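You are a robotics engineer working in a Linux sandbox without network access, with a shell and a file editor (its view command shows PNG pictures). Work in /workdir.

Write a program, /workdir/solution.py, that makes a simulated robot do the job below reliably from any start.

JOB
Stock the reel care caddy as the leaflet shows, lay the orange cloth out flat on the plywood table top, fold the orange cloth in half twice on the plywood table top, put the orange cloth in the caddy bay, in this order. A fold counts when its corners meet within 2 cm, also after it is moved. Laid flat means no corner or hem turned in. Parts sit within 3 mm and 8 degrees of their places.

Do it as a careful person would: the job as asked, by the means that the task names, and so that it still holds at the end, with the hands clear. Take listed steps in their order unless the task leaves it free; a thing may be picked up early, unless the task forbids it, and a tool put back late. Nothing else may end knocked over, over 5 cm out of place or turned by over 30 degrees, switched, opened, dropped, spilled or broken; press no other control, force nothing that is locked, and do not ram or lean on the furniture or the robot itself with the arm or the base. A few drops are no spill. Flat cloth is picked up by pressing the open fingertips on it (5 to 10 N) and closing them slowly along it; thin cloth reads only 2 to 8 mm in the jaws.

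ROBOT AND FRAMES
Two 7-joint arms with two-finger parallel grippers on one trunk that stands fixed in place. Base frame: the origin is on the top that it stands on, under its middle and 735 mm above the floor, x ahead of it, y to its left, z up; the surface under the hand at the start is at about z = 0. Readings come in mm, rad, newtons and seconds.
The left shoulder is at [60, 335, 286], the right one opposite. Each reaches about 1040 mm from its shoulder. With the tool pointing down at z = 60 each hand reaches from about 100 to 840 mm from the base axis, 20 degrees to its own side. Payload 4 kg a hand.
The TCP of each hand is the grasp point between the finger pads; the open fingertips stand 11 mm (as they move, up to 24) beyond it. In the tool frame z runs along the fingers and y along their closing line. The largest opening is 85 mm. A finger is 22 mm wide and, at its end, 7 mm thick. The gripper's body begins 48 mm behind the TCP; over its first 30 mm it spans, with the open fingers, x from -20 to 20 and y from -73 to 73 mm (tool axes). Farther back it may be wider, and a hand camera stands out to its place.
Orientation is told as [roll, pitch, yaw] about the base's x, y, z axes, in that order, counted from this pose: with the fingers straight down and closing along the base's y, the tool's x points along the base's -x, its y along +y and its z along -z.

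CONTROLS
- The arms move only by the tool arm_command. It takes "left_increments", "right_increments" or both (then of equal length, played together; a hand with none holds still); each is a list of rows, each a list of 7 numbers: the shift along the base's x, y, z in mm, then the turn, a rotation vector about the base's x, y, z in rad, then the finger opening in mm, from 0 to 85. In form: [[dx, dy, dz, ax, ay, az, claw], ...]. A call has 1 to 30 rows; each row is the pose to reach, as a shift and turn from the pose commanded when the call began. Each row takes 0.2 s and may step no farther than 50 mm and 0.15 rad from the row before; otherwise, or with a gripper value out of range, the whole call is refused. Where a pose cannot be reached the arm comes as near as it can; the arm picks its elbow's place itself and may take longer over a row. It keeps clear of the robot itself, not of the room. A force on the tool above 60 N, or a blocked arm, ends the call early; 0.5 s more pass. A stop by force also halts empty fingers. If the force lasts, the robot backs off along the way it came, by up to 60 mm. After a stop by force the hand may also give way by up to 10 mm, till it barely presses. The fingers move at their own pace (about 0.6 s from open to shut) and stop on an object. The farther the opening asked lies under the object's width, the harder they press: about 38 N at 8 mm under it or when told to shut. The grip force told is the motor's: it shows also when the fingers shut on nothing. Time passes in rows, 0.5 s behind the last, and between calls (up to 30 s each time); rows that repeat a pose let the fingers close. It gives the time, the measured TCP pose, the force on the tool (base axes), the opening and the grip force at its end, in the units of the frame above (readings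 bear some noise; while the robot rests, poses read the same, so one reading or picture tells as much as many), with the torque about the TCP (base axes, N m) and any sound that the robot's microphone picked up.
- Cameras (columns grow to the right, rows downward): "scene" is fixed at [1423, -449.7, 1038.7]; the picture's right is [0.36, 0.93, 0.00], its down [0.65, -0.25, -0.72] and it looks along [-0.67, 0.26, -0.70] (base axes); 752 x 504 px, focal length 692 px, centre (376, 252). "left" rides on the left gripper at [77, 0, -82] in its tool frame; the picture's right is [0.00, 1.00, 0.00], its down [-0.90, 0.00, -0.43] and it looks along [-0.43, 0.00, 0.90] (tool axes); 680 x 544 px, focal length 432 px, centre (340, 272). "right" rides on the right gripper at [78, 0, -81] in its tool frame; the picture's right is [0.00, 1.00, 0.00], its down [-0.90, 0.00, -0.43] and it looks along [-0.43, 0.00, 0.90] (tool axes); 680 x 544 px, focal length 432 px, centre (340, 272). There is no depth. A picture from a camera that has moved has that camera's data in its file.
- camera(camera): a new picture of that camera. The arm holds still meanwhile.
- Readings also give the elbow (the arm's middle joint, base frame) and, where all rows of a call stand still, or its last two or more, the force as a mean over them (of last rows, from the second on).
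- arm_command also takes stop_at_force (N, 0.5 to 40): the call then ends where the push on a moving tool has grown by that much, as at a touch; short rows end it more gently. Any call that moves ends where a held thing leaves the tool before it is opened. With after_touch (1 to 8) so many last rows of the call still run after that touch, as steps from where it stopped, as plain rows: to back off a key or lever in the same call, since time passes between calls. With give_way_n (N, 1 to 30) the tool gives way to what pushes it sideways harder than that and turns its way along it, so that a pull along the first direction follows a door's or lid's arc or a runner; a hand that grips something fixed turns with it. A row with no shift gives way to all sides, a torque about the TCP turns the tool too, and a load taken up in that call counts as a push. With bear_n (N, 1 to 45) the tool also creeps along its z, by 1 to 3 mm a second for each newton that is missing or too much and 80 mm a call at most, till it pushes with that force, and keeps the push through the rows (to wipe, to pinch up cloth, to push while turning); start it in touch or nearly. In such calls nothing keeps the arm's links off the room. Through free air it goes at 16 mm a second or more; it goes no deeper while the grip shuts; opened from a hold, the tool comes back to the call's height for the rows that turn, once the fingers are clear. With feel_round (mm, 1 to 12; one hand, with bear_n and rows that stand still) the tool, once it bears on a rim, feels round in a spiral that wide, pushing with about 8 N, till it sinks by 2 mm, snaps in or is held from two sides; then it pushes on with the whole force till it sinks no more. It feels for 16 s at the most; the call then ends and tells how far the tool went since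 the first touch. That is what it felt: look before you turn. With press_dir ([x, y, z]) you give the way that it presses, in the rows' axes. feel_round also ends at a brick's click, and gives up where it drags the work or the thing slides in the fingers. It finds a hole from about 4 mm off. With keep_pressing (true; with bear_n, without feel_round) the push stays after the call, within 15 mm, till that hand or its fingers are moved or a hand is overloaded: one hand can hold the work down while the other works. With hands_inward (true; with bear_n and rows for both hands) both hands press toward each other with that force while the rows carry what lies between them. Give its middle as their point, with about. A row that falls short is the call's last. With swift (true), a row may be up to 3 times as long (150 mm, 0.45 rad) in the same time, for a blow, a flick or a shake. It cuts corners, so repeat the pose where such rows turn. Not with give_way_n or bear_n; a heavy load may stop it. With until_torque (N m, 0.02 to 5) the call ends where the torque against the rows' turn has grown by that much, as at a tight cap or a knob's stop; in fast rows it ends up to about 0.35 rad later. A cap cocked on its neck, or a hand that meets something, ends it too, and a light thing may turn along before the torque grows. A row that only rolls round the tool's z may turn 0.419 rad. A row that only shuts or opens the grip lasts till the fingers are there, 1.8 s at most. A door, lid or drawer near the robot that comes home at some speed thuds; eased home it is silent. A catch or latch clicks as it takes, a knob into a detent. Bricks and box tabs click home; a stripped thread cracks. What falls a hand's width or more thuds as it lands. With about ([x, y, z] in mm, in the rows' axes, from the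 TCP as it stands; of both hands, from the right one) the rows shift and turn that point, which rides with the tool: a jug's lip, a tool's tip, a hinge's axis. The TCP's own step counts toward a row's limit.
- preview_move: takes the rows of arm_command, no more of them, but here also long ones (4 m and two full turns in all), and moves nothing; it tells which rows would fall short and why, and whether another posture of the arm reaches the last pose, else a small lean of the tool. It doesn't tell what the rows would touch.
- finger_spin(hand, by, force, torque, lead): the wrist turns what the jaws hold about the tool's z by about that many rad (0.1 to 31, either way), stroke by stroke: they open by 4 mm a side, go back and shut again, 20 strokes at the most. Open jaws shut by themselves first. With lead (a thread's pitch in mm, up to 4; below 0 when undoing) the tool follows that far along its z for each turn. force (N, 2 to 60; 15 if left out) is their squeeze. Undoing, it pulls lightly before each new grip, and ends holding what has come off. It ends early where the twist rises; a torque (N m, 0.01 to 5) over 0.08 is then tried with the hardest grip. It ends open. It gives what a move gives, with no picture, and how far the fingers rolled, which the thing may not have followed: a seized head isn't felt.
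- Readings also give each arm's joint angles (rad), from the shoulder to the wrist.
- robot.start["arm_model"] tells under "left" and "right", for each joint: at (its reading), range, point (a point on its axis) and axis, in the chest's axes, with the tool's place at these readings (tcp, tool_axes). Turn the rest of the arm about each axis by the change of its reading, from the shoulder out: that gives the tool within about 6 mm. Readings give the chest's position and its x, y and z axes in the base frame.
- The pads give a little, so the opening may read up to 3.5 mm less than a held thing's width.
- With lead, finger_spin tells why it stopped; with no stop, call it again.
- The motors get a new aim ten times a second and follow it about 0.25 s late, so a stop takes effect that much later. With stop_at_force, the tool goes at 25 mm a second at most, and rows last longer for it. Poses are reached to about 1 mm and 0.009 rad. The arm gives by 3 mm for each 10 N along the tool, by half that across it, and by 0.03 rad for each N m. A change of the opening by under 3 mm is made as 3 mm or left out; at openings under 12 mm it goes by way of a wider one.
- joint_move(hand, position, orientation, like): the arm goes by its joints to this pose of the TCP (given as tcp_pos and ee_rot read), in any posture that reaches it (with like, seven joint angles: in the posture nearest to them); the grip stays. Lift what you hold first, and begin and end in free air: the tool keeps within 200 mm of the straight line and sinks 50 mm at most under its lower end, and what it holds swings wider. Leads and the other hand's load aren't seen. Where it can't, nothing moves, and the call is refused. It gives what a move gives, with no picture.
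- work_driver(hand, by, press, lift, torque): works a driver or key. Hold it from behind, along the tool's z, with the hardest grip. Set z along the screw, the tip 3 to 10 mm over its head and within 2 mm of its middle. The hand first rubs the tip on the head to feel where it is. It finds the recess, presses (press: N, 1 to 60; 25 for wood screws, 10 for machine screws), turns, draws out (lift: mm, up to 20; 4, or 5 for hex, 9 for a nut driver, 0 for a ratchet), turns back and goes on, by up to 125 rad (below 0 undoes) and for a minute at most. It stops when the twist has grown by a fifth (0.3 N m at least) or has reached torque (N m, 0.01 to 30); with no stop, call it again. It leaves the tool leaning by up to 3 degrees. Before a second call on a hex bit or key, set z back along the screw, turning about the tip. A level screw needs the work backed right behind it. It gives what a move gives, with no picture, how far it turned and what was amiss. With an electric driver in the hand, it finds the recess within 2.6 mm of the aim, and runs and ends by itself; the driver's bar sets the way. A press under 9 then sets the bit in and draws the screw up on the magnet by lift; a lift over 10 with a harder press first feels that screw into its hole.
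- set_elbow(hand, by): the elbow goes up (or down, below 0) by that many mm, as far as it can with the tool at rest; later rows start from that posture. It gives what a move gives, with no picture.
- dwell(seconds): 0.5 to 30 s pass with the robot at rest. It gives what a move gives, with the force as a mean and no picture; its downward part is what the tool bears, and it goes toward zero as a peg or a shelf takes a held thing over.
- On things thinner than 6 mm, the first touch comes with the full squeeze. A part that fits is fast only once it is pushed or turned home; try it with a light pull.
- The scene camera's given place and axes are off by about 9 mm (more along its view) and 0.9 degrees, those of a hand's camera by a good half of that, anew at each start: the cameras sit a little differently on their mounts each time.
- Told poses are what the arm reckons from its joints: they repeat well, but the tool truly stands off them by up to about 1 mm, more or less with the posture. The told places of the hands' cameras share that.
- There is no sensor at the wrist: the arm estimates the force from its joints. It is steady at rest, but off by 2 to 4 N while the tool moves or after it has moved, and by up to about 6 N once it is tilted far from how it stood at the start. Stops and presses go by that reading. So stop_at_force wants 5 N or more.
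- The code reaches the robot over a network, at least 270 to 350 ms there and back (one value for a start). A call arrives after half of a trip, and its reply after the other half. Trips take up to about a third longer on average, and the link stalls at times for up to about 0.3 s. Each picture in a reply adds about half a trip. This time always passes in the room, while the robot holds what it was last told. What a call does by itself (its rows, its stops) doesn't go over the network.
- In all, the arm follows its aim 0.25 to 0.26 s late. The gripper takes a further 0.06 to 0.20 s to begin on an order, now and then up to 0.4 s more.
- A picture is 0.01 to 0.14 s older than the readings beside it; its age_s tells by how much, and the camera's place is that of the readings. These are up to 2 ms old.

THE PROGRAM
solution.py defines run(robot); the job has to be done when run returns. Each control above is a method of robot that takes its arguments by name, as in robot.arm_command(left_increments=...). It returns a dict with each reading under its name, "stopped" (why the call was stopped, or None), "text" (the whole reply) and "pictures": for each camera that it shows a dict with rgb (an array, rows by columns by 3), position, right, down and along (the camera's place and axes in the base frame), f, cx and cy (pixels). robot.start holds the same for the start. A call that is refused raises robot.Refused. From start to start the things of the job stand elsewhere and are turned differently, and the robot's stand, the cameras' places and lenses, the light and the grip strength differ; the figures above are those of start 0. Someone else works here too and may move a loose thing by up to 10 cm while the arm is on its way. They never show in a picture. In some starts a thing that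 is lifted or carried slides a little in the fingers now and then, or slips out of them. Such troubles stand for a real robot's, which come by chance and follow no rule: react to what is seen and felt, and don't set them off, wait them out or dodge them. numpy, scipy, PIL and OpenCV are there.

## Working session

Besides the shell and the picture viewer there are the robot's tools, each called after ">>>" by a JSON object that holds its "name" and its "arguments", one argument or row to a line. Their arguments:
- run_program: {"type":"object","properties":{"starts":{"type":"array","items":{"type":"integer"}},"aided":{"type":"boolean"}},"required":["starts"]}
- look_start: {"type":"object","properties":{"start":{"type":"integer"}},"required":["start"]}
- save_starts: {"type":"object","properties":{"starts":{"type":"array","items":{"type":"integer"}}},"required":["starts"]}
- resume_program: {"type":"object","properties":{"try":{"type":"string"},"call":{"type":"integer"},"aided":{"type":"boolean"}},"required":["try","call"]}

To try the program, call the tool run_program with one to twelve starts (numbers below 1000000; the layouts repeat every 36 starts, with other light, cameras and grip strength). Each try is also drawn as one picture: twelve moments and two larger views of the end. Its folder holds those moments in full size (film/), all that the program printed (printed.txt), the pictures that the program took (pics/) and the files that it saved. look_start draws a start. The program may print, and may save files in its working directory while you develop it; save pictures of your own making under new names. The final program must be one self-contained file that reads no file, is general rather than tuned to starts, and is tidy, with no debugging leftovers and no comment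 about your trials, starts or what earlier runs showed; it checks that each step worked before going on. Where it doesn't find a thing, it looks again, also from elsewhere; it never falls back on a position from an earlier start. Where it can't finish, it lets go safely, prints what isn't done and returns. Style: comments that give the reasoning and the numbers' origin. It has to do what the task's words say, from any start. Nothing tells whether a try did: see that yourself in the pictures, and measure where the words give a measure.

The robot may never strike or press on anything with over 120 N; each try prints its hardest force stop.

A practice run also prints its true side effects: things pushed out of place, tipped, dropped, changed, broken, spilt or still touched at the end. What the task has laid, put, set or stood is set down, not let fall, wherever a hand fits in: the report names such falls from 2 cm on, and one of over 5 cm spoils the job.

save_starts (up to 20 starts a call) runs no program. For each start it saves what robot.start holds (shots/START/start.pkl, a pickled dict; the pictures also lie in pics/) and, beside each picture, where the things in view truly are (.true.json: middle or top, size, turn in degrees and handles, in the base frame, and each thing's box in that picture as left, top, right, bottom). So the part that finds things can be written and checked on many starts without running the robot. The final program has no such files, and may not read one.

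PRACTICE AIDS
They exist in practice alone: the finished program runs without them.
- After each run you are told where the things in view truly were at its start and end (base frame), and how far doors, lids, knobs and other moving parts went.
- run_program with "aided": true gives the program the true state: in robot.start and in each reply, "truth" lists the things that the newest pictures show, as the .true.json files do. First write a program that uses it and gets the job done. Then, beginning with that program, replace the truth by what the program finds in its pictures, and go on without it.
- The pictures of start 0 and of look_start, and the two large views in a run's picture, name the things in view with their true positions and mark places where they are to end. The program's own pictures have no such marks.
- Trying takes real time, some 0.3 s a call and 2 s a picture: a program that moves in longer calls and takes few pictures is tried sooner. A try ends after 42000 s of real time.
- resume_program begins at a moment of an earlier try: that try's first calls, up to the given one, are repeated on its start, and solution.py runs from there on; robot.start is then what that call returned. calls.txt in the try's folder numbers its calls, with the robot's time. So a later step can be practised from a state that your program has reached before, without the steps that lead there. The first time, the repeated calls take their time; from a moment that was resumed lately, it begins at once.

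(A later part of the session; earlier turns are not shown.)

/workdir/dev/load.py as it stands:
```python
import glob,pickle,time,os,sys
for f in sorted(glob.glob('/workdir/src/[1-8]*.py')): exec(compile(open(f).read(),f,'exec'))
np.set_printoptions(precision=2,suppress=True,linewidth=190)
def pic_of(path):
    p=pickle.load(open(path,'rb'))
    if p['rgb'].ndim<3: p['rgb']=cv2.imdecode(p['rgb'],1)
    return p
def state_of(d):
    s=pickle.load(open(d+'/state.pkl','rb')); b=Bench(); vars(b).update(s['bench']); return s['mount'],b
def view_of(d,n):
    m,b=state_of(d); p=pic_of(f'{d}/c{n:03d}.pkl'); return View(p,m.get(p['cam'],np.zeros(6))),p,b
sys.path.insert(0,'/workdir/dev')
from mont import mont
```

```bash
cd /workdir && cat src/50_bench.py; cat dev/build.sh dev/x8.py dev/hook.py
```

```text
# --------------------------------------------------------------------------- the bench

# The hand as balls in the tool frame (x, y, z, radius): knuckles, body, camera, wrist.
HAND_BALLS = np.array([[0, 0, -8, 16], [0, 38, -50, 28], [0, -38, -50, 28], [-12, 0, -100, 45],
                       [75, 0, -97, 32], [55, 22, -152, 35], [55, -22, -152, 35],
                       [0, 0, -160, 48], [0, 0, -230, 52], [0, 0, -310, 66]], float)
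UPPER_ARM, FOREARM = 421.0, 314.0
LEAFLET_WIDTH, LEAFLET_HEIGHT, LEAFLET_SLOPE = 420.0, 265.0, np.radians(60)
TALLEST = 95.0          # top of the tallest container in the caddy
WALLS = np.array([at(-CADDY_HALF, 0), at(CADDY_HALF, RACK_Z)])
RACK = np.array([[HOLE_U[0] - 20, HOLE_V - 20, 0], [HOLE_U[-1] + 8, HOLE_V + 20, TALLEST]])
CELL = 5.0
BEND = 1.93             # of the wrist; its joint allows 2.04
TWIST = 2.65            # of the camera from the far side; the last joint allows 3.05


def forearm_of(hand, wrist):
    """From the wrist to the elbow, with the elbow up."""
    span, along = min(dist(wrist, SHOULDER[hand]), LONGEST), unit(wrist - SHOULDER[hand])
    back = (span ** 2 + FOREARM ** 2 - UPPER_ARM ** 2) / (2 * span)
    return unit(UP - along * along[2]) * np.sqrt(max(FOREARM ** 2 - back ** 2, 0)) - along * back


def wrist_bend(hand, pose):
    return np.arccos(np.clip(-unit(forearm_of(hand, wrist_of(pose))) @ axes_of(pose)[:, 2], -1, 1))


def twist(hand, pose):
    return abs(wrap(pose[3] - heading(outward(hand, pose))))


def can_take(hand, pose):
    """Whether the pose is in reach, with the last two joints well off their stops."""
    wrist = wrist_of(pose)
    return bool(SHORTEST <= dist(wrist, SHOULDER[hand]) <= LONGEST + 1
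                and np.hypot(*(wrist - SHOULDER[hand])[:2]) > 160
                and np.hypot(*wrist[:2]) > 150                         # off the trunk
                and wrist_bend(hand, pose) < BEND and twist(hand, pose) < TWIST)


def overlook(hand, spot, height, short=0.13):
    """A pose whose camera sees the spot from that height, as nearly from above as it can."""
    way = outward(hand, at(spot, 0))
    for back in sorted(range(-200, 600, 20), key=lambda b: abs(b - height / 10)):
        # Aiming short by that angle puts the spot in the half of the picture free of fingers.
        pose = pose_at((0, 0, 0), heading(way), way * (CAMERA_PITCH + np.arctan2(back, height) - short))
        pose[:3] = at(spot, height) - back * way - axes_of(pose) @ CAMERA
        wrist = wrist_of(pose)
        # Not over the first joint, nor with the wrist straight: the elbow would swing aside.
        if (SHORTEST + 15 < dist(wrist, SHOULDER[hand]) <= LONGEST and (wrist - SHOULDER[hand]) @ way > 160
                and wrist_bend(hand, pose) > 0.4):
            return pose
    return None


def arm_balls(hand, pose):
    """Centres and radii of balls that enclose the hand and the forearm, out to the elbow."""
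    centres = pose[:3] + HAND_BALLS[:, :3] @ axes_of(pose).T
    forearm = centres[-1] + np.outer([0.25, 0.5, 0.75, 1], forearm_of(hand, centres[-1]))
    return np.vstack([centres, forearm]), np.append(HAND_BALLS[:, 3], [55.0] * 4)


def swung_arm(hand, pose):
    """Centres of balls along the arm, with the elbow as far to either side as it may stray in
    one move: by 25 degrees, or by up to 85 where the wrist is nearly straight."""
    shoulder, wrist = SHOULDER[hand], wrist_of(pose)
    swing = unit(wrist - shoulder) * np.clip(1.8 - 2.5 * wrist_bend(hand, pose), 0.45, 1.5)
    upper, shares = wrist + forearm_of(hand, wrist) - shoulder, np.array([[0.0], [0.2], [0.4], [0.6]])
    elbows = [shoulder + cv2.Rodrigues(side * swing)[0] @ upper for side in (-1, 1)]
    return np.vstack([elbow + shares * (end - elbow) for elbow in elbows for end in (shoulder, wrist)])


def gap_between(poses):
    """The least distance between the two arms at these poses."""
    def whole_arm(hand):
        centres, radii = arm_balls(hand, poses[hand])
        upper = centres[-1] + np.outer([0.2, 0.4, 0.6, 0.8, 1], SHOULDER[hand] - centres[-1])
        return np.vstack([centres, upper]), np.append(radii, [65.0] * 5)

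    (a, ra), (b, rb) = map(whole_arm, HANDS)
    return (np.linalg.norm(a[:, None] - b, axis=2) - ra[:, None] - rb).min()


def outside_box(points, low, high):
    return np.linalg.norm(np.maximum(np.maximum(low - points, points - high), 0), axis=-1)


class Bench:
    """What the pictures have shown of the table: caddy, leaflet and the free top."""

    def __init__(self):
        self.caddy = {}       # by hand: each arm's reckoning is about 1 mm off the other's
        self.white = {}       # by hand: the labels' colour in that camera
        self.cells = grid((500, -100), (750, 850), CELL, 0)
        self.top = np.zeros(self.cells.shape[:2], bool)
        self.room = None      # distance of each cell from the border of the free top
        self.leaflet = None   # its two ends in u and its foot in v
        self.edge = None      # a point on the table's edge in front of the bay, and the way in

    def frame(self):
        return np.mean(list(self.caddy.values()), 0)

    def behind_the_rack(self, hand):
        """Whether that arm has to reach past the leaflet."""
        return from_base(self.frame(), SHOULDER[hand])[1] > 0

    def add_view(self, hand, view):
        """Plywood and cloth are warmer than the labels; the floor and the leaflet are not."""
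        pixels = view.project(self.cells)
        tones = cv2.GaussianBlur(view.sample(view.tones(self.white[hand]), pixels), (0, 0), 1)
        warm = (tones[..., 0] + tones[..., 1] > 0.13) & (tones[..., 2] > -1.3) & view.sees(pixels)
        warm = cv2.morphologyEx(warm.astype(np.uint8), cv2.MORPH_OPEN, np.ones((5, 5), np.uint8))
        labels = cv2.connectedComponents(warm, connectivity=4)[1]
        self.top |= (labels == np.bincount(labels[warm > 0], minlength=1).argmax()) & (warm > 0)
        self.map_room()
        self.find_edge(hand, view)

    def map_room(self):
        local = from_base(self.frame(), self.cells)[..., :2]
        caddy = (np.abs(local) < CADDY_HALF).all(-1)
        free = binary_fill_holes(self.top | caddy) & ~caddy
        self.room = CELL * (distance_transform_edt(free) - distance_transform_edt(~free))
        # The leaflet is what covers the top behind the rack; its ends are sought from outside.
        def first_covered(u, v):
            line = np.column_stack(np.broadcast_arrays(u, v, 0))
            return line[(self.room_at(to_base(self.frame(), line)) < 0).argmax()]

        foot = min(first_covered(u, np.arange(150, 400, CELL))[1] for u in (-80, -40, 0, 40))
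        # Its brown drawings can pass for the top, so this is done at several depths.
        first, last = (side * max(abs(first_covered(side * np.arange(400, 0, -CELL), foot + depth)[0])
                                  for depth in (60, 100, 140)) for side in (-1, 1))
        # Where the top beside it wasn't seen, its width tells the end. It may stand a little askew.
        first = max(first, min(last, LEAFLET_WIDTH / 2) - LEAFLET_WIDTH - 15)
        self.leaflet = first, last, foot - 15
        self.room = np.minimum(self.room, outside_box(local, (first, foot), (last, foot + 200)) - CELL / 2)

    def find_edge(self, hand, view):
        """Fit a line to the table's edge in front of the bay, if the view shows enough of it."""
        rays = to_base(self.frame(), grid((200, -400), (400, 200), 1, 0).transpose(1, 0, 2)[::10])
        pixels = view.project(rays)
        seen, warm = view.sees(pixels), view.sample(view.tones(self.white[hand]), pixels)[..., :2].sum(-1)
        table = warm[seen & (self.room_at(rays) > 20)]
        if len(table) < 1000:
            return
        # The edge is the steepest rise from the floor to the plywood, where no cloth lies on it.
        plywood = np.percentile(table, 20)
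        rise = gaussian_filter1d(np.minimum(warm, plywood), 2, axis=1, order=1)
        rise *= ~maximum_filter1d(~seen | (warm > plywood + 0.4), 25, axis=1)
        marks = rays[np.arange(len(rays)), rise.argmax(1)][rise.max(1) > 0.02]
        lines = [np.abs(np.cross(marks - a, unit(b - a))[:, 2]) < 1.5
                 for a, b in itertools.combinations(marks[::2], 2)]
        if lines and max(map(np.sum, lines)) > 14:
            middle, along, _ = fit_line(marks[max(lines, key=np.sum)])
            if along @ toward(self.frame()[2]) > 0.8:
                self.edge = middle, np.cross(UP, along)

    def overhang(self, points):
        return (self.edge[0] - points) @ self.edge[1]

    def shift_caddy(self, hand, pose):
        change = pose - self.caddy[hand]
        self.caddy = {hand: old + change for hand, old in self.caddy.items()}

    def check_caddy(self, hand, view):
        """Correct the caddy's pose by a few mm from a close view; False if it isn't there."""
        share, pose, _ = fit_rack(view, self.caddy[hand])
        if share > 0.1:
            self.shift_caddy(hand, pose)
        return share > 0.1

    def follow_caddy(self, hand, view, least=0.4):
        """Find the caddy anew in a view from above: it stands loose, and someone may move it."""
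        for half, spread in ((180, 0.05), (300, 0.6)):
            share, pose, _ = refind_rack(view, self.caddy[hand], half, spread)
            if share > least:
                self.shift_caddy(hand, pose)
                self.map_room()
                return True
        return False

    def room_at(self, points):
        """How far these points lie inside the free top; below zero outside it."""
        index = (np.asarray(points)[..., 1::-1] - self.cells[0, 0, 1::-1]) / CELL
        room = map_coordinates(self.room, index.reshape(-1, 2).T, order=1, mode="nearest")
        return room.reshape(index.shape[:-1])

    def cloth_room(self, points):
        """The same for the cloth, which also keeps off the robot's feet."""
        feet = [np.linalg.norm((points - foot)[..., :2], axis=-1) for foot in SHOULDER.values()]
        return np.minimum.reduce([self.room_at(points), points[..., 0] - 120, *np.subtract(feet, 130)])

    def sliding_room(self, points):
        """The same for cloth that may jut over the front edge."""
        return self.cloth_room(points + np.maximum(self.overhang(points) + 90, 0)[..., None] * self.edge[1])

    def over_tall_things(self, points):
        """Whether cloth that hangs at these points would brush the rack or the leaflet."""
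        local = from_base(self.frame(), points) * [1, 1, 0]
        first, last, foot = self.leaflet
        return min(outside_box(local, *box).min()
                   for box in (RACK, ([first, foot, 0], [last, foot + 250, 0]))) < 10

    def clearance(self, hand, pose, tallest_in_bay=0.0):
        """How far the arm keeps off the caddy, what stands in it and the leaflet."""
        (centres, radii), swung = arm_balls(hand, pose), swung_arm(hand, pose)
        local = from_base(self.frame(), np.vstack([centres, swung]))
        radii = np.append(radii, [46.0] * len(swung))
        u, v, z = local.T
        first, last, foot = self.leaflet or (-400, 400, CADDY_HALF[1])
        face = (foot - v) * np.sin(LEAFLET_SLOPE) + z * np.cos(LEAFLET_SLOPE)
        aside = np.maximum(first - u, u - last)
        front = np.maximum(face, z - LEAFLET_HEIGHT)
        leaflet = np.where((aside > 0) & (front > 0), np.hypot(aside, front),
                           np.maximum(aside, front))
        walls = outside_box(local, WALLS[0], at(WALLS[1], max(RACK_Z, tallest_in_bay)))
        return (np.minimum.reduce([leaflet, walls, outside_box(local, *RACK)]) - radii).min()


def route(bench, hand, start, goal, lowest):
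    """Up, across and down to the goal, crossing no lower than lowest and clear of the bench."""
    for z in np.arange(lowest, 451, 30):
        ends = [reaching(hand, changed(pose, z=max(pose[2], z))) for pose in (start, goal)]
        ends[0][3] = ends[1][3] + wrap(ends[0][3] - ends[1][3])
        if all(bench.clearance(hand, pose, TALLEST) > 15 for pose in np.linspace(*ends, 12)[1:-1]):
            break
    return [changed(ends[0], opening=start[6]), ends[1], goal]


def travel(rig, bench, hand, goal, lowest=130.0):
    return rig.go(hand, *route(bench, hand, rig.pose(hand), goal, lowest))


def travel_both(rig, bench, goals, afresh=False):
    """Bring both empty hands to their goals: at once, in turn, or with one parked meanwhile."""
    def ways(plan):
        now = {hand: rig.pose(hand) for hand in HANDS}
        for stage in plan:
            yield {hand: unwound(hand, [now[hand], *(route(bench, hand, now[hand], stage[hand], 130)
                                                     if hand in stage else [now[hand]] * 3)])
                   for hand in HANDS}
            now.update(stage)

    def gap(plan):
        return min(gap_between({hand: way[k] + t * (way[k + 1] - way[k]) for hand, way in stage.items()})
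                   for stage in ways(plan) for k in range(3) for t in (0.2, 0.4, 0.6, 0.8))

    for hand in HANDS:   # all plans count on raised elbows
        rig.raise_elbow(hand)
    in_turn = [[{hand: goals[hand]} for hand in order] for order in (HANDS, HANDS[::-1])]
    plans = [[goals], *in_turn, *([{hand: parking(hand) for hand in plan[1]}, *plan] for plan in in_turn)]
    for stage in list(ways(next((plan for plan in plans if gap(plan) > 5), max(plans[1:], key=gap)))):
        moving = {hand: way[1:] for hand, way in stage.items() if np.ptp(way, axis=0).max() > 0.01}
        if moving:
            rig.move(moving)
    if all(dist(rig.pose(hand)[:3], goals[hand][:3]) < 10 for hand in HANDS):
        return True
    if afresh:
        return False
    unwind_both(rig)   # a joint has met its stop, or one arm the other
    return travel_both(rig, bench, goals, True)


def unwind_both(rig):
    rig.move({hand: [reaching(hand, changed(rig.pose(hand), z=450))] for hand in HANDS})
    for hand in HANDS * 2:
        if dist(rig.pose(hand)[:3], parking(hand)[:3]) > 20 or abs(rig.read[hand + "_joint angles"][2]) > 0.6:
            rig.unwind(hand)


def park(rig, bench, hand):
    if dist(rig.pose(hand)[:3], parking(hand)[:3]) > 20:
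        travel(rig, bench, hand, parking(hand))


def above(hand, p, turned=0.0):
    """Fingers down over the point, the camera turned by so much from the far side."""
    return reaching(hand, pose_at(p, heading(outward(hand, p)) + turned))


def find_caddy(rig, bench, hand):
    """Look over the table, spot by spot, till the rack shows; gives the caddy's rough pose."""
    for spot in ((400, -80), (400, 200), (400, -380), (700, 150), (700, -300)):
        pose = overlook(hand, spot, 560)
        if pose is None:
            continue
        travel(rig, bench, hand, pose) if bench.caddy else rig.go(hand, pose)
        view = rig.look(hand)
        share, caddy, edges = fit_rack(
            view, find_rack(view, spot, 450, np.radians(np.arange(0, 360, 3)))[1], True)
        if share > 0.45:
            return caddy, (view, edges)
    raise Trouble("the caddy wasn't found")


def calibrate(rig, bench, hand):
    """Find the caddy, and from views of its rack the camera's true mount.

    Turning the hand tells the mount's shift from the caddy's, moving it tells their turns apart.
    """
    caddy, overview = find_caddy(rig, bench, hand)
    sightings = [overview]
    for u, z, turned in ((70, 260, -1.2), (0, 320, 0), (-70, 240, 1.2), (-60, 300, 0.6),
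                         (60, 260, -0.6), (0, 250, 0)):
        rig.go(hand, above(hand, to_base(caddy, (u, 60, z)), turned))
        rig.wait(0.5)
        view = rig.look(hand)
        share, _, edges = refind_rack(view, caddy, 180, 0.05, True)
        if share > 0.45:
            sightings.append((view, edges))
        if len(sightings) >= 4:
            pose, mount, misfits = fit_mount(sightings, caddy)
            if max(misfits) < 0.5:   # pixels
                rig.mount[hand], bench.caddy[hand] = mount, pose
                bench.white[hand] = label_white(overview[0].place(mount), pose)
                bench.add_view(hand, overview[0])
                return
            del sightings[int(np.argmax(misfits))]
    raise Trouble(f"the {hand} camera couldn't be calibrated on the caddy")


def nearer_hand(p):
    return min(HANDS, key=lambda hand: dist(p[:2], SHOULDER[hand][:2]))


def other(hand):
    return HANDS[hand == "left"]


def survey(rig):
    """Calibrate both cameras and map the table round the caddy."""
    bench = Bench()
    unwind_both(rig)
    for hand in HANDS:
        calibrate(rig, bench, hand)
        for u, v in itertools.product((-400, 400), (-170, 170)):
            spot = to_base(bench.caddy[hand], (u, v, 0))
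            pose = overlook(hand, spot, 600)
            if spot[0] > 250 and nearer_hand(spot) == hand and pose is not None:
                travel(rig, bench, hand, pose)
                bench.add_view(hand, rig.look(hand))
        park(rig, bench, hand)
    return bench


#!/bin/bash
# build.sh [dev experiment file]: without 'final', the dev harness is appended
cd /workdir
if [ "$1" == final ]; then cat src/*.py > solution.py; else cat src/*.py dev/hook.py $@ > solution.py; fi
python3 -c "import solution" && rm -rf __pycache__ && wc -l solution.py
import json
def ev(kind, **k):
    print('EV', json.dumps(dict(kind=kind, n=PROXY.n, t=round(RIG.read['clock']), **k), default=lambda x: np.round(x, 2).tolist()))
def cloth_now():
    t = PROXY.truth.get('orange cloth') or {}
    return dict(own=t.get('own_corners'), open=t.get('lies_open'), top=t.get('top_z'))
class TimeUp(BaseException): pass
LIMIT = 1150
def wrapm(owner, name, after, before=None):
    f = owner[name] if isinstance(owner, dict) else getattr(owner, name)
    def g(*a, **k):
        if before: before(*a, **k)
        r = f(*a, **k)
        try: after(r, *a, **k)
        except Exception: traceback.print_exc(file=sys.stdout)
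        return r
    owner.__setitem__(name, g) if isinstance(owner, dict) else setattr(owner, name, g)
def in_time(*a, **k):
    if RIG.read['clock'] > LIMIT: raise TimeUp()
_ri = Rig.__init__
def _rinit(self, robot):
    global RIG
    RIG = self; _ri(self, robot)
Rig.__init__ = _rinit
wrapm(Handling, 'look', lambda ol, *a, **k: ev('look', area=ol.area / SIDE ** 2, whole=bool(ol.whole), quad=ol.quad()[:, :2], **cloth_now()))
def _plans(r, self, outline, flip):
    if r: c, poses, lane, way, over = r[0]; print("NOTE spread", round(c, 2), [(fingertip(q)[:2].round(), round(np.degrees(wrap(q[3] - Hold(poses).heading - np.pi / 2, np.pi)))) for q in poses.values()], lane, "over %.1f" % over)
wrapm(Spreading, 'spread_plans', _plans, in_time)
wrapm(Spreading, 'drag', lambda r, *a: print('NOTE drag'))
wrapm(Spreading, 'stretch', lambda r, s, hold, *a: print('NOTE stretch', round(hold.span), a))
wrapm(Spreading, 'sweep', lambda r, s, p, inward, short: print("NOTE sweep", p[:2].round(), short))
wrapm(Spreading, 'tidy', lambda r, *a: ev('tidied', says=bool(r.is_flat()), faults=[(f[0][:2], f[2]) for f in r.turned_in() or []], **cloth_now()))
wrapm(Handling, 'pinch', lambda r, s, poses, *a: print('NOTE pinch', bool(r), [round(RIG.width(h), 1) for h in poses], [q.round(2).tolist() for q in poses.values()]))
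wrapm(Handling, 'slide', lambda r, *a: print('NOTE slid', r and (r[0][:, :2].round().tolist(), round(r[1], 2))))
def _carried(r, s, hold, places):
    if isinstance(hold, RidgeHold):
        RIG.robot.camera(camera='scene'); ev('landed', lane=[*places[-1][0][:2], places[-1][1]], w=[RIG.width(h) for h in HANDS], **cloth_now())
wrapm(Handling, 'lower', _carried)
def _follow(s, ways, step):
    if len(ways) == 1 and step == 18: print('NOTE clamped', RIG.width(next(iter(ways))))
wrapm(Handling, 'follow', lambda *a: None, _follow)
wrapm(Spreading, 'spread', lambda r, s, ol, flip: print('NOTE laid', flip, s.flipped))
wrapm(Folding, 'to_the_edge', lambda r, s, *a: print('NOTE edge', r and (s.bench.overhang(r[0][:2]), r[1], r[2][-1], r[3][-1]), s.bench.edge))
wrapm(Folding, 'by_the_faces', lambda r, *a: print('NOTE faces', r))
wrapm(globals(), 'well_folded', lambda r, ol, L: ev('folded', ok=bool(r), L=L, excess=ol.excess(L, SIDE / 2), area=ol.area / SIDE ** 2, **cloth_now()))
wrapm(Folding, 'first_fold', lambda r, *a: ev('fold1', ok=bool(r)))
wrapm(Folding, 'second_fold', lambda r, *a: ev('fold2', ok=bool(r)))
wrapm(Folding, 'stow', lambda r, *a: ev('stowed', ok=bool(r), **cloth_now()))
wrapm(Bench, 'follow_caddy', lambda r, *a: print('follow_caddy', r))
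def dev_run(robot):
    rig, steps = Rig(robot), list(STEPS); bench = survey(rig); ev('surveyed')
    try: Stocking(rig, bench).stock(); ev('stocked')
    except Exception: traceback.print_exc(file=sys.stdout); ev('stockfail'); let_go_safely(rig)
    save_state(rig, bench)
    try: put_cloth_away(rig, bench, steps); ev('done')
    except TimeUp: ev('timeup')
    finally: save_state(rig, bench, 'state_end.pkl')
    travel_both(rig, bench, {hand: parking(hand) for hand in HANDS})


# ======================= dev harness
import sys, os, time, pickle, traceback
np.set_printoptions(precision=2, suppress=True, linewidth=200)
class _Proxy:
    def __init__(s, robot):
        s.r, s.start, s.Refused, s.n, s.np, s.t0 = robot, robot.start, robot.Refused, 0, 0, time.time(); s.truth = {}
        s.keep(robot.start)
    def keep(s, rep):
        for t in rep.get('truth') or []: s.truth[t['name']] = t
    def __getattr__(s, name):
        f = getattr(s.r, name)
        def call(**kw):
            s.n += 1
            try: rep = f(**kw)
            except s.Refused as e:
                print('  #REFUSED', name, e); s.n -= 1; raise
            s.keep(rep)
            if name == 'camera':
                cam = kw['camera']; s.last = rep['pictures'][cam]; pic = dict(s.last); s.np += 1
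                pic['truth'] = rep.get('truth'); pic['cam'] = cam; pic['read'] = {k: v for k, v in rep.items() if k not in ('pictures', 'truth')}
                pic['rgb'] = cv2.imencode('.jpg', np.ascontiguousarray(pic['rgb']), [1, 97, cv2.IMWRITE_JPEG_SAMPLING_FACTOR, 0x111111])[1]
                pickle.dump(pic, open('c%03d.pkl' % s.n, 'wb')); print('  #%d picture %s' % (s.n, cam))
            elif name != 'preview_move':
                hands = [h for h in HANDS if h + '_increments' in kw or kw.get('hand') == h] or []
                opts = {k: v for k, v in kw.items() if 'increments' not in k and k not in ('hand', 'position', 'orientation', 'like')}
                o = '  #%d %.0fs/%.0fr %s %s' % (s.n, rep.get('clock', 0), time.time() - s.t0, name if name != 'arm_command' else '', opts or '')
                for h in hands:
                    o += ' | %s %s F%s w%.1f g%.0f q3,5,6,7 %s ez%d' % (h[0], np.round(rep[h + '_tcp_pos'], 1), np.round(rep[h + '_force']).astype(int), rep[h + '_gripper_width'], rep[h + '_grip_force'], np.round(np.array(rep[h + '_joint angles'])[[2, 4, 5, 6]], 1), rep[h + '_elbow'][2])
                if rep.get('stopped'): o += ' STOP: ' + rep['stopped'][:110]
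                for l in rep.get('text', '').split('\n'):
                    if any(w in l.lower() for w in ('sound', 'heard', 'thud', 'short', 'felt', 'note')): o += ' TXT: ' + l[:160]
                print(o)
            return rep
        return call
_run = run
def run(robot):
    global PROXY
    out = sys.stdout; sys.stdout = open('log.txt', 'w', buffering=1); PROXY = _Proxy(robot)
    try: (dev_run if 'dev_run' in globals() else _run)(PROXY)
    except Exception:
        traceback.print_exc(file=sys.stdout); print(traceback.format_exc()[-300:], file=out)
    sys.stdout = out
def save_state(rig, bench, name='state.pkl'):
    pickle.dump(dict(mount=rig.mount, bench=vars(bench)), open(name, 'wb'))
def load_state(rig, path):
    d = pickle.load(open(path, 'rb')); rig.mount = d['mount']; bench = Bench(); vars(bench).update(d['bench']); return bench
_survey = survey
def survey(rig):
    bench = _survey(rig); save_state(rig, bench)
    print('survey', bench.caddy, bench.leaflet, rig.mount)
    return bench
def _show(x):
    if isinstance(x, Sighting): return 'S(%s %s %.2f)' % (np.round(x.foot, 1), np.round(x.axis, 2), x.score)
    if isinstance(x, Part): return x.name
    if isinstance(x, (float, np.floating)): return '%.2f' % x
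    if isinstance(x, (tuple, list)): return '(' + ', '.join(map(_show, x[:6])) + ')'
    if isinstance(x, np.ndarray): return str(np.round(x, 2)) if x.size < 13 else 'arr'
    if isinstance(x, (str, int, bool, np.bool_, type(None))): return str(x)
    return '.'
def trace(owner, name, args=True):
    f = owner[name] if isinstance(owner, dict) else getattr(owner, name)
    def g(*a, **k):
        t = time.process_time(); r = f(*a, **k)
        print('%s(%s) -> %s [%.1fs]' % (name, ', '.join(x for x in map(_show, a) if x not in ('.', 'arr')) if args else '', _show(r), time.process_time() - t)); return r
    owner.__setitem__(name, g) if isinstance(owner, dict) else setattr(owner, name, g)
for _n in ('find_in_grip', 'fit_freely', 'find_standing', 'find_lying', 'in_its_hole'): trace(globals(), _n)
for _n in ('take', 'insert', 'stand_at'): trace(Stocking, _n)
_fr = fit_rack
def fit_rack(view, pose, free_height=False):
    r = _fr(view, pose, free_height); print('fit_rack %.2f' % r[0], np.round((r[1] - pose) * [1, 1, 100], 2)); return r
```

```bash
cd /workdir && cat dev/sub.py dev/rect.py dev/ev2.py dev/tk2.py && cat dev/dry2.py | head -120
```

```text
def sub(path, a, b, n=1):
    path='/workdir/src/'+path if '/' not in path else path
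    s=open(path).read(); assert s.count(a)>=1,(path,a); assert n==0 or s.count(a)==n,(a,s.count(a)); open(path,'w').write(s.replace(a,b))
"""rect.py cols size half run:n ...: rectified views about the true cloth middle, with true corners"""
exec(open('/workdir/dev/load.py').read())
cols,size,H=int(sys.argv[1]),int(sys.argv[2]),int(sys.argv[3]); ims=[]
for r in sys.argv[4:]:
    r,_,ns=r.partition(':'); d='runs/'+r
    for n in ns.split(','):
        v,p,b=view_of(d,int(n)); t=[x for x in p['truth'] if x['name']=='orange cloth'][0]; o=np.array(t['own_corners']); c=t['centre']
        cells=grid(c,(H,H),2*H/size,2)[:size,:size]; im=np.ascontiguousarray(v.sample(v.rgb,v.project(cells))[::-1])
        for k,q in enumerate(o):
            x,y=((q[:2]-cells[0,0,:2])*size/(2*H)).astype(int).tolist(); cv2.circle(im,(x,size-1-y),2,(0,0,255),-1); cv2.putText(im,'%d z%d'%(k,q[2]),(x+5,size-y+(12 if k%2 else -4)),0,0.4,(0,0,255),1)
        cv2.putText(im,'%s #%s %.2f'%(r[9:],n,t['lies_open']),(3,14),0,0.45,(0,0,0),1); ims.append(im)
while len(ims)%cols: ims.append(ims[0]*0)
cv2.imwrite('tmp/v.jpg',np.vstack([np.hstack(ims[k:k+cols]) for k in range(0,len(ims),cols)])[...,::-1],[1,88])
"""compact story of each run"""
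import sys,json,glob,numpy as np
def gaps(o): o=np.array(o); D=np.linalg.norm(o[:,None]-o,axis=2); return sorted(int(D[i,j]) for i in range(4) for j in range(i))
def show(d):
    line=[d[14:]+':']
    for l in open(d+'/log.txt'):
        s=None
        if l.startswith('EV '):
            e=json.loads(l[3:]); k=e['kind']; o=e.get('own')
            if k=='look': s='%d'%(100*(e['open'] if o else e['area']))+('#%d'%e['n'] if '-n' in sys.argv else '')
            elif k=='tidied': s='FLAT@%d#%d'%(e['t'],e['n']) if e['says'] else None
            elif k=='folded': s='[%s %s%s]'%('ok' if e['ok'] else 'BAD',np.round(e['excess']).astype(int).tolist(),' G%s'%gaps(o)[:2] if o and e['L']>200 else ' G%s'%gaps(o)[-1] if o else '')
            elif k in('stocked','done','timeup','stockfail'): s='%s@%d'%(k,e['t'])
            elif 'ok' in e: s='%s%s#%d'%(k,'+' if e['ok'] else '-',e['n'])
        elif l.startswith('NOTE'):
            w=l.split()
            s={'sweep':'w','slid':'sl','drag':'DRAG'}.get(w[1])
            if w[1]=='laid': s='F' if w[3]=='True' else 's'
            if w[1]=='pinch' and w[2]=='False': s='MISS'
            if w[1]=='stretch' and '-s' in sys.argv: s='(%s)'%w[2]
        elif 'Trouble' in l[:25] or 'Error' in l[:25] or 'REFUSED' in l or 'passed its limit' in l or 'blocked' in l: s='!!'+l.split()[0]
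        elif 'left the tool' in l: s='slip'
        if s: line.append(s)
    print(' '.join(line).replace(', ',','))
for a in sys.argv[1:]:
    if a[0]!='-':
        for d in sorted(glob.glob('/workdir/runs/'+a),key=lambda d:int(d.split('start')[-1])): show(d)
"""tk2.py globs: clean held corners by how the ridge is pitched at the landing"""
exec(open('/workdir/dev/load.py').read())
import json,re
def state(e):
    o=np.array(e['own']); q=np.array(e['quad'])
    return [(np.linalg.norm(q-p[:2],axis=1).min(),p[2]) for p in o]
rows=[]
for g in sys.argv[1:]:
  for d in sorted(glob.glob('runs/'+g)):
    pre=None; job=None
    for l in open(d+'/log.txt'):
        if l.startswith('NOTE spread'):
            m=re.search(r'middle=array\(\[([^\]]*)\]\), heading=np.float64\(([^)]*)\), trail=array\(\[([^\]]*)\]',l)
            if m: job=dict(ang=[int(x) for x in re.findall(r'\]\), (-?\d+)\)',l)],mid=np.array(eval(m[1])),hd=float(m[2]),trail=np.array(eval(m[3])),over=float(l.split()[-1]))
        elif job and l.startswith('NOTE pinch') and '[[' in l: job['poses']=eval(l[l.index('[['):])
        elif job and l.startswith('NOTE stretch'): job['span']=int(l.split()[2])
        elif job and l.startswith('NOTE landing'): job['land']=eval(l[l.index('[['):])
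        elif job and ('left the tool' in l or l.startswith('NOTE drag')): job=None
        elif l.startswith('EV '):
            e=json.loads(l[3:])
            if e['kind']!='look' or not e.get('own'): continue
            if job and pre and 'span' in job and 'poses' in job and pre['open']>0.75 and job['over']<0.5 and e['open']>0.7:
                a,b=state(pre),state(e); o=np.array(pre['own'])
                hold=Hold({h:np.array(p) for h,p in zip(HANDS,job['poses'])}); hold.span=job['span']
                last=hold.heading+wrap(job['hd']-hold.heading); ps=dict(zip(HANDS,np.array(job['land']))) if 'land' in job else hold.poses(at(job['mid'],14),last,0)
                for h,p,ang,side in zip(HANDS,job['poses'],job['ang'],(-1,1)):
                    p=np.array(p); k=np.linalg.norm(o[:,:2]-fingertip(p)[:2],axis=1).argmin(); dd=dist(o[k,:2],fingertip(p)[:2])
                    R=axes_of(ps[h])@axes_of(p).T; hv=-turn(hold.heading-last)@job['trail']; ov=toward(hold.heading)*side
                    if a[k][0]<10 and 27<dd<47: rows.append(((R@hv)[2],(R@ov)[2],abs(ang),np.hypot(*p[4:6]),b[k][0],b[k][1],a[k][1],job['span']))
            pre=e; job=None
rows=np.array(rows)
for name,sel in (('square',rows[:,2]<22),('askew',rows[:,2]>=22)):
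    r=rows[sel]; print(name,len(r))
    for lo,hi in ((-1,-.5),(-.5,-.2),(-.2,-.06),(-.06,.06),(.06,.25),(.25,1)):
        x=r[(r[:,0]>=lo)&(r[:,0]<hi)]; print('  hem end up by %.2f..%.2f'%(lo,hi),'tucked %d of %d'%((x[:,4]>14).sum(),len(x)),' '.join('%d(o%.1f)'%(q[4],q[1]) for q in x[np.argsort(x[:,1])]))
"""dry2.py start...: the cloth pipeline against a mock robot and a kinematic cloth"""
exec(open('/workdir/dev/mock.py').read())
exec(open('/workdir/dev/maps.py').read().split('\n',1)[1])
exec(open('/workdir/src/90_run.py').read())
_rep=Mock.rep
def rep(s):
    r=_rep(s)
    for h in HANDS: r[h+'_elbow']=[0,0,900]; r[h+'_joint angles']=[0]*7; r[h+'_gripper_width']=max(s.w[h],4.5)
    return r
Mock.rep=rep
G={}
def draw(q,c): poly(G['b'],G['im'],q,c,1)
def timed(owner,name):
    f=owner[name] if isinstance(owner,dict) else getattr(owner,name)
    def g(*a,**k):
        t=time.process_time(); c=G['m'].clock; r=f(*a,**k); print('  %s cpu %.1f sim %.0f'%(name,time.process_time()-t,G['m'].clock-c), '-> None' if r is None and name[0]!='_' else ''); return r
    owner.__setitem__(name,g) if isinstance(owner,dict) else setattr(owner,name,g)
def view_of_(self,spot,height,short=0.2):
    hand=nearer_hand(spot)
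    for height in range(height,601,40):
        pose=overlook(hand,spot,height,short)
        if pose is not None and self.bench.clearance(hand,pose)>15 and self.alone(hand,pose): return None
    print('!! no view of',spot)
Handling.view_of=view_of_
def look(self,height=560):
    ol=polygon(np.array([at(p,2) for p in G['q']])); self.spot=ol.centre; self.view_of(self.spot,height); return ol
Handling.look=look
_ti=Outline.turned_in
def ti(self):
    r=_ti(self)
    if r==[] and G['spreads']<int(os.environ.get('N',1)): return [(self.quad()[0],unit(self.centre-self.quad()[0]),14)]
    return r
Outline.turned_in=ti
rng=np.random.default_rng(int(os.environ.get('SEED',0)))
def jitter(q,mm,rad): c=q.mean(0); return (q-c)@turn(rng.normal(0,rad)).T+c+at(rng.normal(0,mm,2),0)
_lay=Spreading.lay
def lay(self,hold,way,lane):
    _lay(self,hold,way,lane); G['spreads']+=1; q=laid_quad(lane,SPREAD)
    if self.flipped: q[:2]+=lane.trail*45
    G['q']=jitter(q,6,0.04); draw(G['q'],(0,140,255)); print('  laid',lane,self.flipped, 'leans',[p[4:6] for p in hold.poses(*way[-1]).values()])
Spreading.lay=lay
_fp=fold_plan
def fold_plan(*a):
    G['plan']=r=_fp(*a); return r
_pinch=Handling.pinch
def pinch(self,poses,kind=Hold):
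    r=_pinch(self,poses,kind); print('  pinch',list(poses.values()))
    if kind is RidgeHold: lane=G['plan'][1]; G['q']=jitter(laid_quad(lane,FOLD),3,0.02); draw(G['q'],(0,160,0)); print('  fold lane',lane)
    return r
Handling.pinch=pinch
_slide=Handling.slide
def slide(self,jobs):
    r=_slide(self,jobs)
    if r: G['q']=jitter(r[0],2.5,0.03); draw(G['q'],(255,0,255)); print('  slid to',r[0].mean(0),'turn %.2f'%r[1])
    return r
Handling.slide=slide
_sp=slide_plan
def slide_plan(b,jobs):
    r=_sp(b,jobs)
    if r: cv2.polylines(G['im'],[np.array([px(b,p[:3]) for p in r[1]])],False,(255,0,255),1); print('  slide',r[0],len(r[1]),'lean %.2f'%max(np.hypot(*p[4:6]) for p in r[1]))
    return r
_bf=Folding.by_the_faces
def bf(self,quads,then,th):
    r=_bf(self,quads,then,th); q=G['q']
    if r:
        G['q']=rectangle(q[:2].mean(0)+axis_of(q)*SIDE/2,axis_of(q),SIDE/2,SIDE/2) if then is folding_over else to_base(self.bench.frame(),rectangle(at(BAY_MIDDLE-[77,0],0),toward(0),155,155)); draw(G['q'],(255,0,0))
    return r
Folding.by_the_faces=bf
_te=Folding.to_the_edge
def te(self,*a):
    r=_te(self,*a)
    if r: print('  clamp',r[1],'take',r[2][-1],'end',r[3][-1],'loose',self.loose); cv2.polylines(G['im'],[np.array([px(self.bench,p[:3]) for p in r[2]+r[3]+r[4]])],False,(0,0,0),1)
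    return r
Folding.to_the_edge=te
_mv=Rig.move
def mv(self,ways,*a,**k):
    for h,w in ways.items():
        for q in w:
            if not can_take(h,q) and os.environ.get('V'): print('!! cannot take',h,q,sys._getframe(1).f_code.co_name,sys._getframe(2).f_code.co_name)
    return _mv(self,ways,*a,**k)
Rig.move=mv
for o,n in ((Folding,'__init__'),(Spreading,'spread_plans'),(Spreading,'drag'),(Spreading,'tidy'),(Folding,'first_fold'),(Folding,'second_fold'),(Folding,'stow'),(globals(),'fold_places'),(globals(),'fold_plan'),(globals(),'edge_places')): timed(o,n)
Rig.raise_elbow=lambda *a:None
PATIENCE=900; ims=[]
for s in sys.argv[1:]:
    d='runs/009_start'+s; mount,b=state_of(d); b.edge=None; print('==',s,b.frame())
    b.edge=to_base(b.frame(),(200,-400,0)),toward(b.frame()[2]+np.pi/2)
    G.update(spreads=0,b=b,im=canvas(b),m=Mock()); rig=Rig(G['m'])
    t=[x for x in pic_of(sorted(glob.glob(d+'/c*.pkl'))[-1])['truth'] if x['name']=='orange cloth']
    c=to_base(b.frame(),(370,-60,0)); G['q']=jitter(rectangle(c-toward(0)*110,toward(0),220,270),30,1.0); draw(G['q'],(80,80,80))
    steps=list(STEPS)
    try: put_cloth_away(rig,b,steps)
    except Trouble as e: print('TROUBLE',e)
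    print('steps left',steps,'clock %.0f'%G['m'].clock,'calls',G['m'].n); ims.append(G['im'])
show(ims)
```

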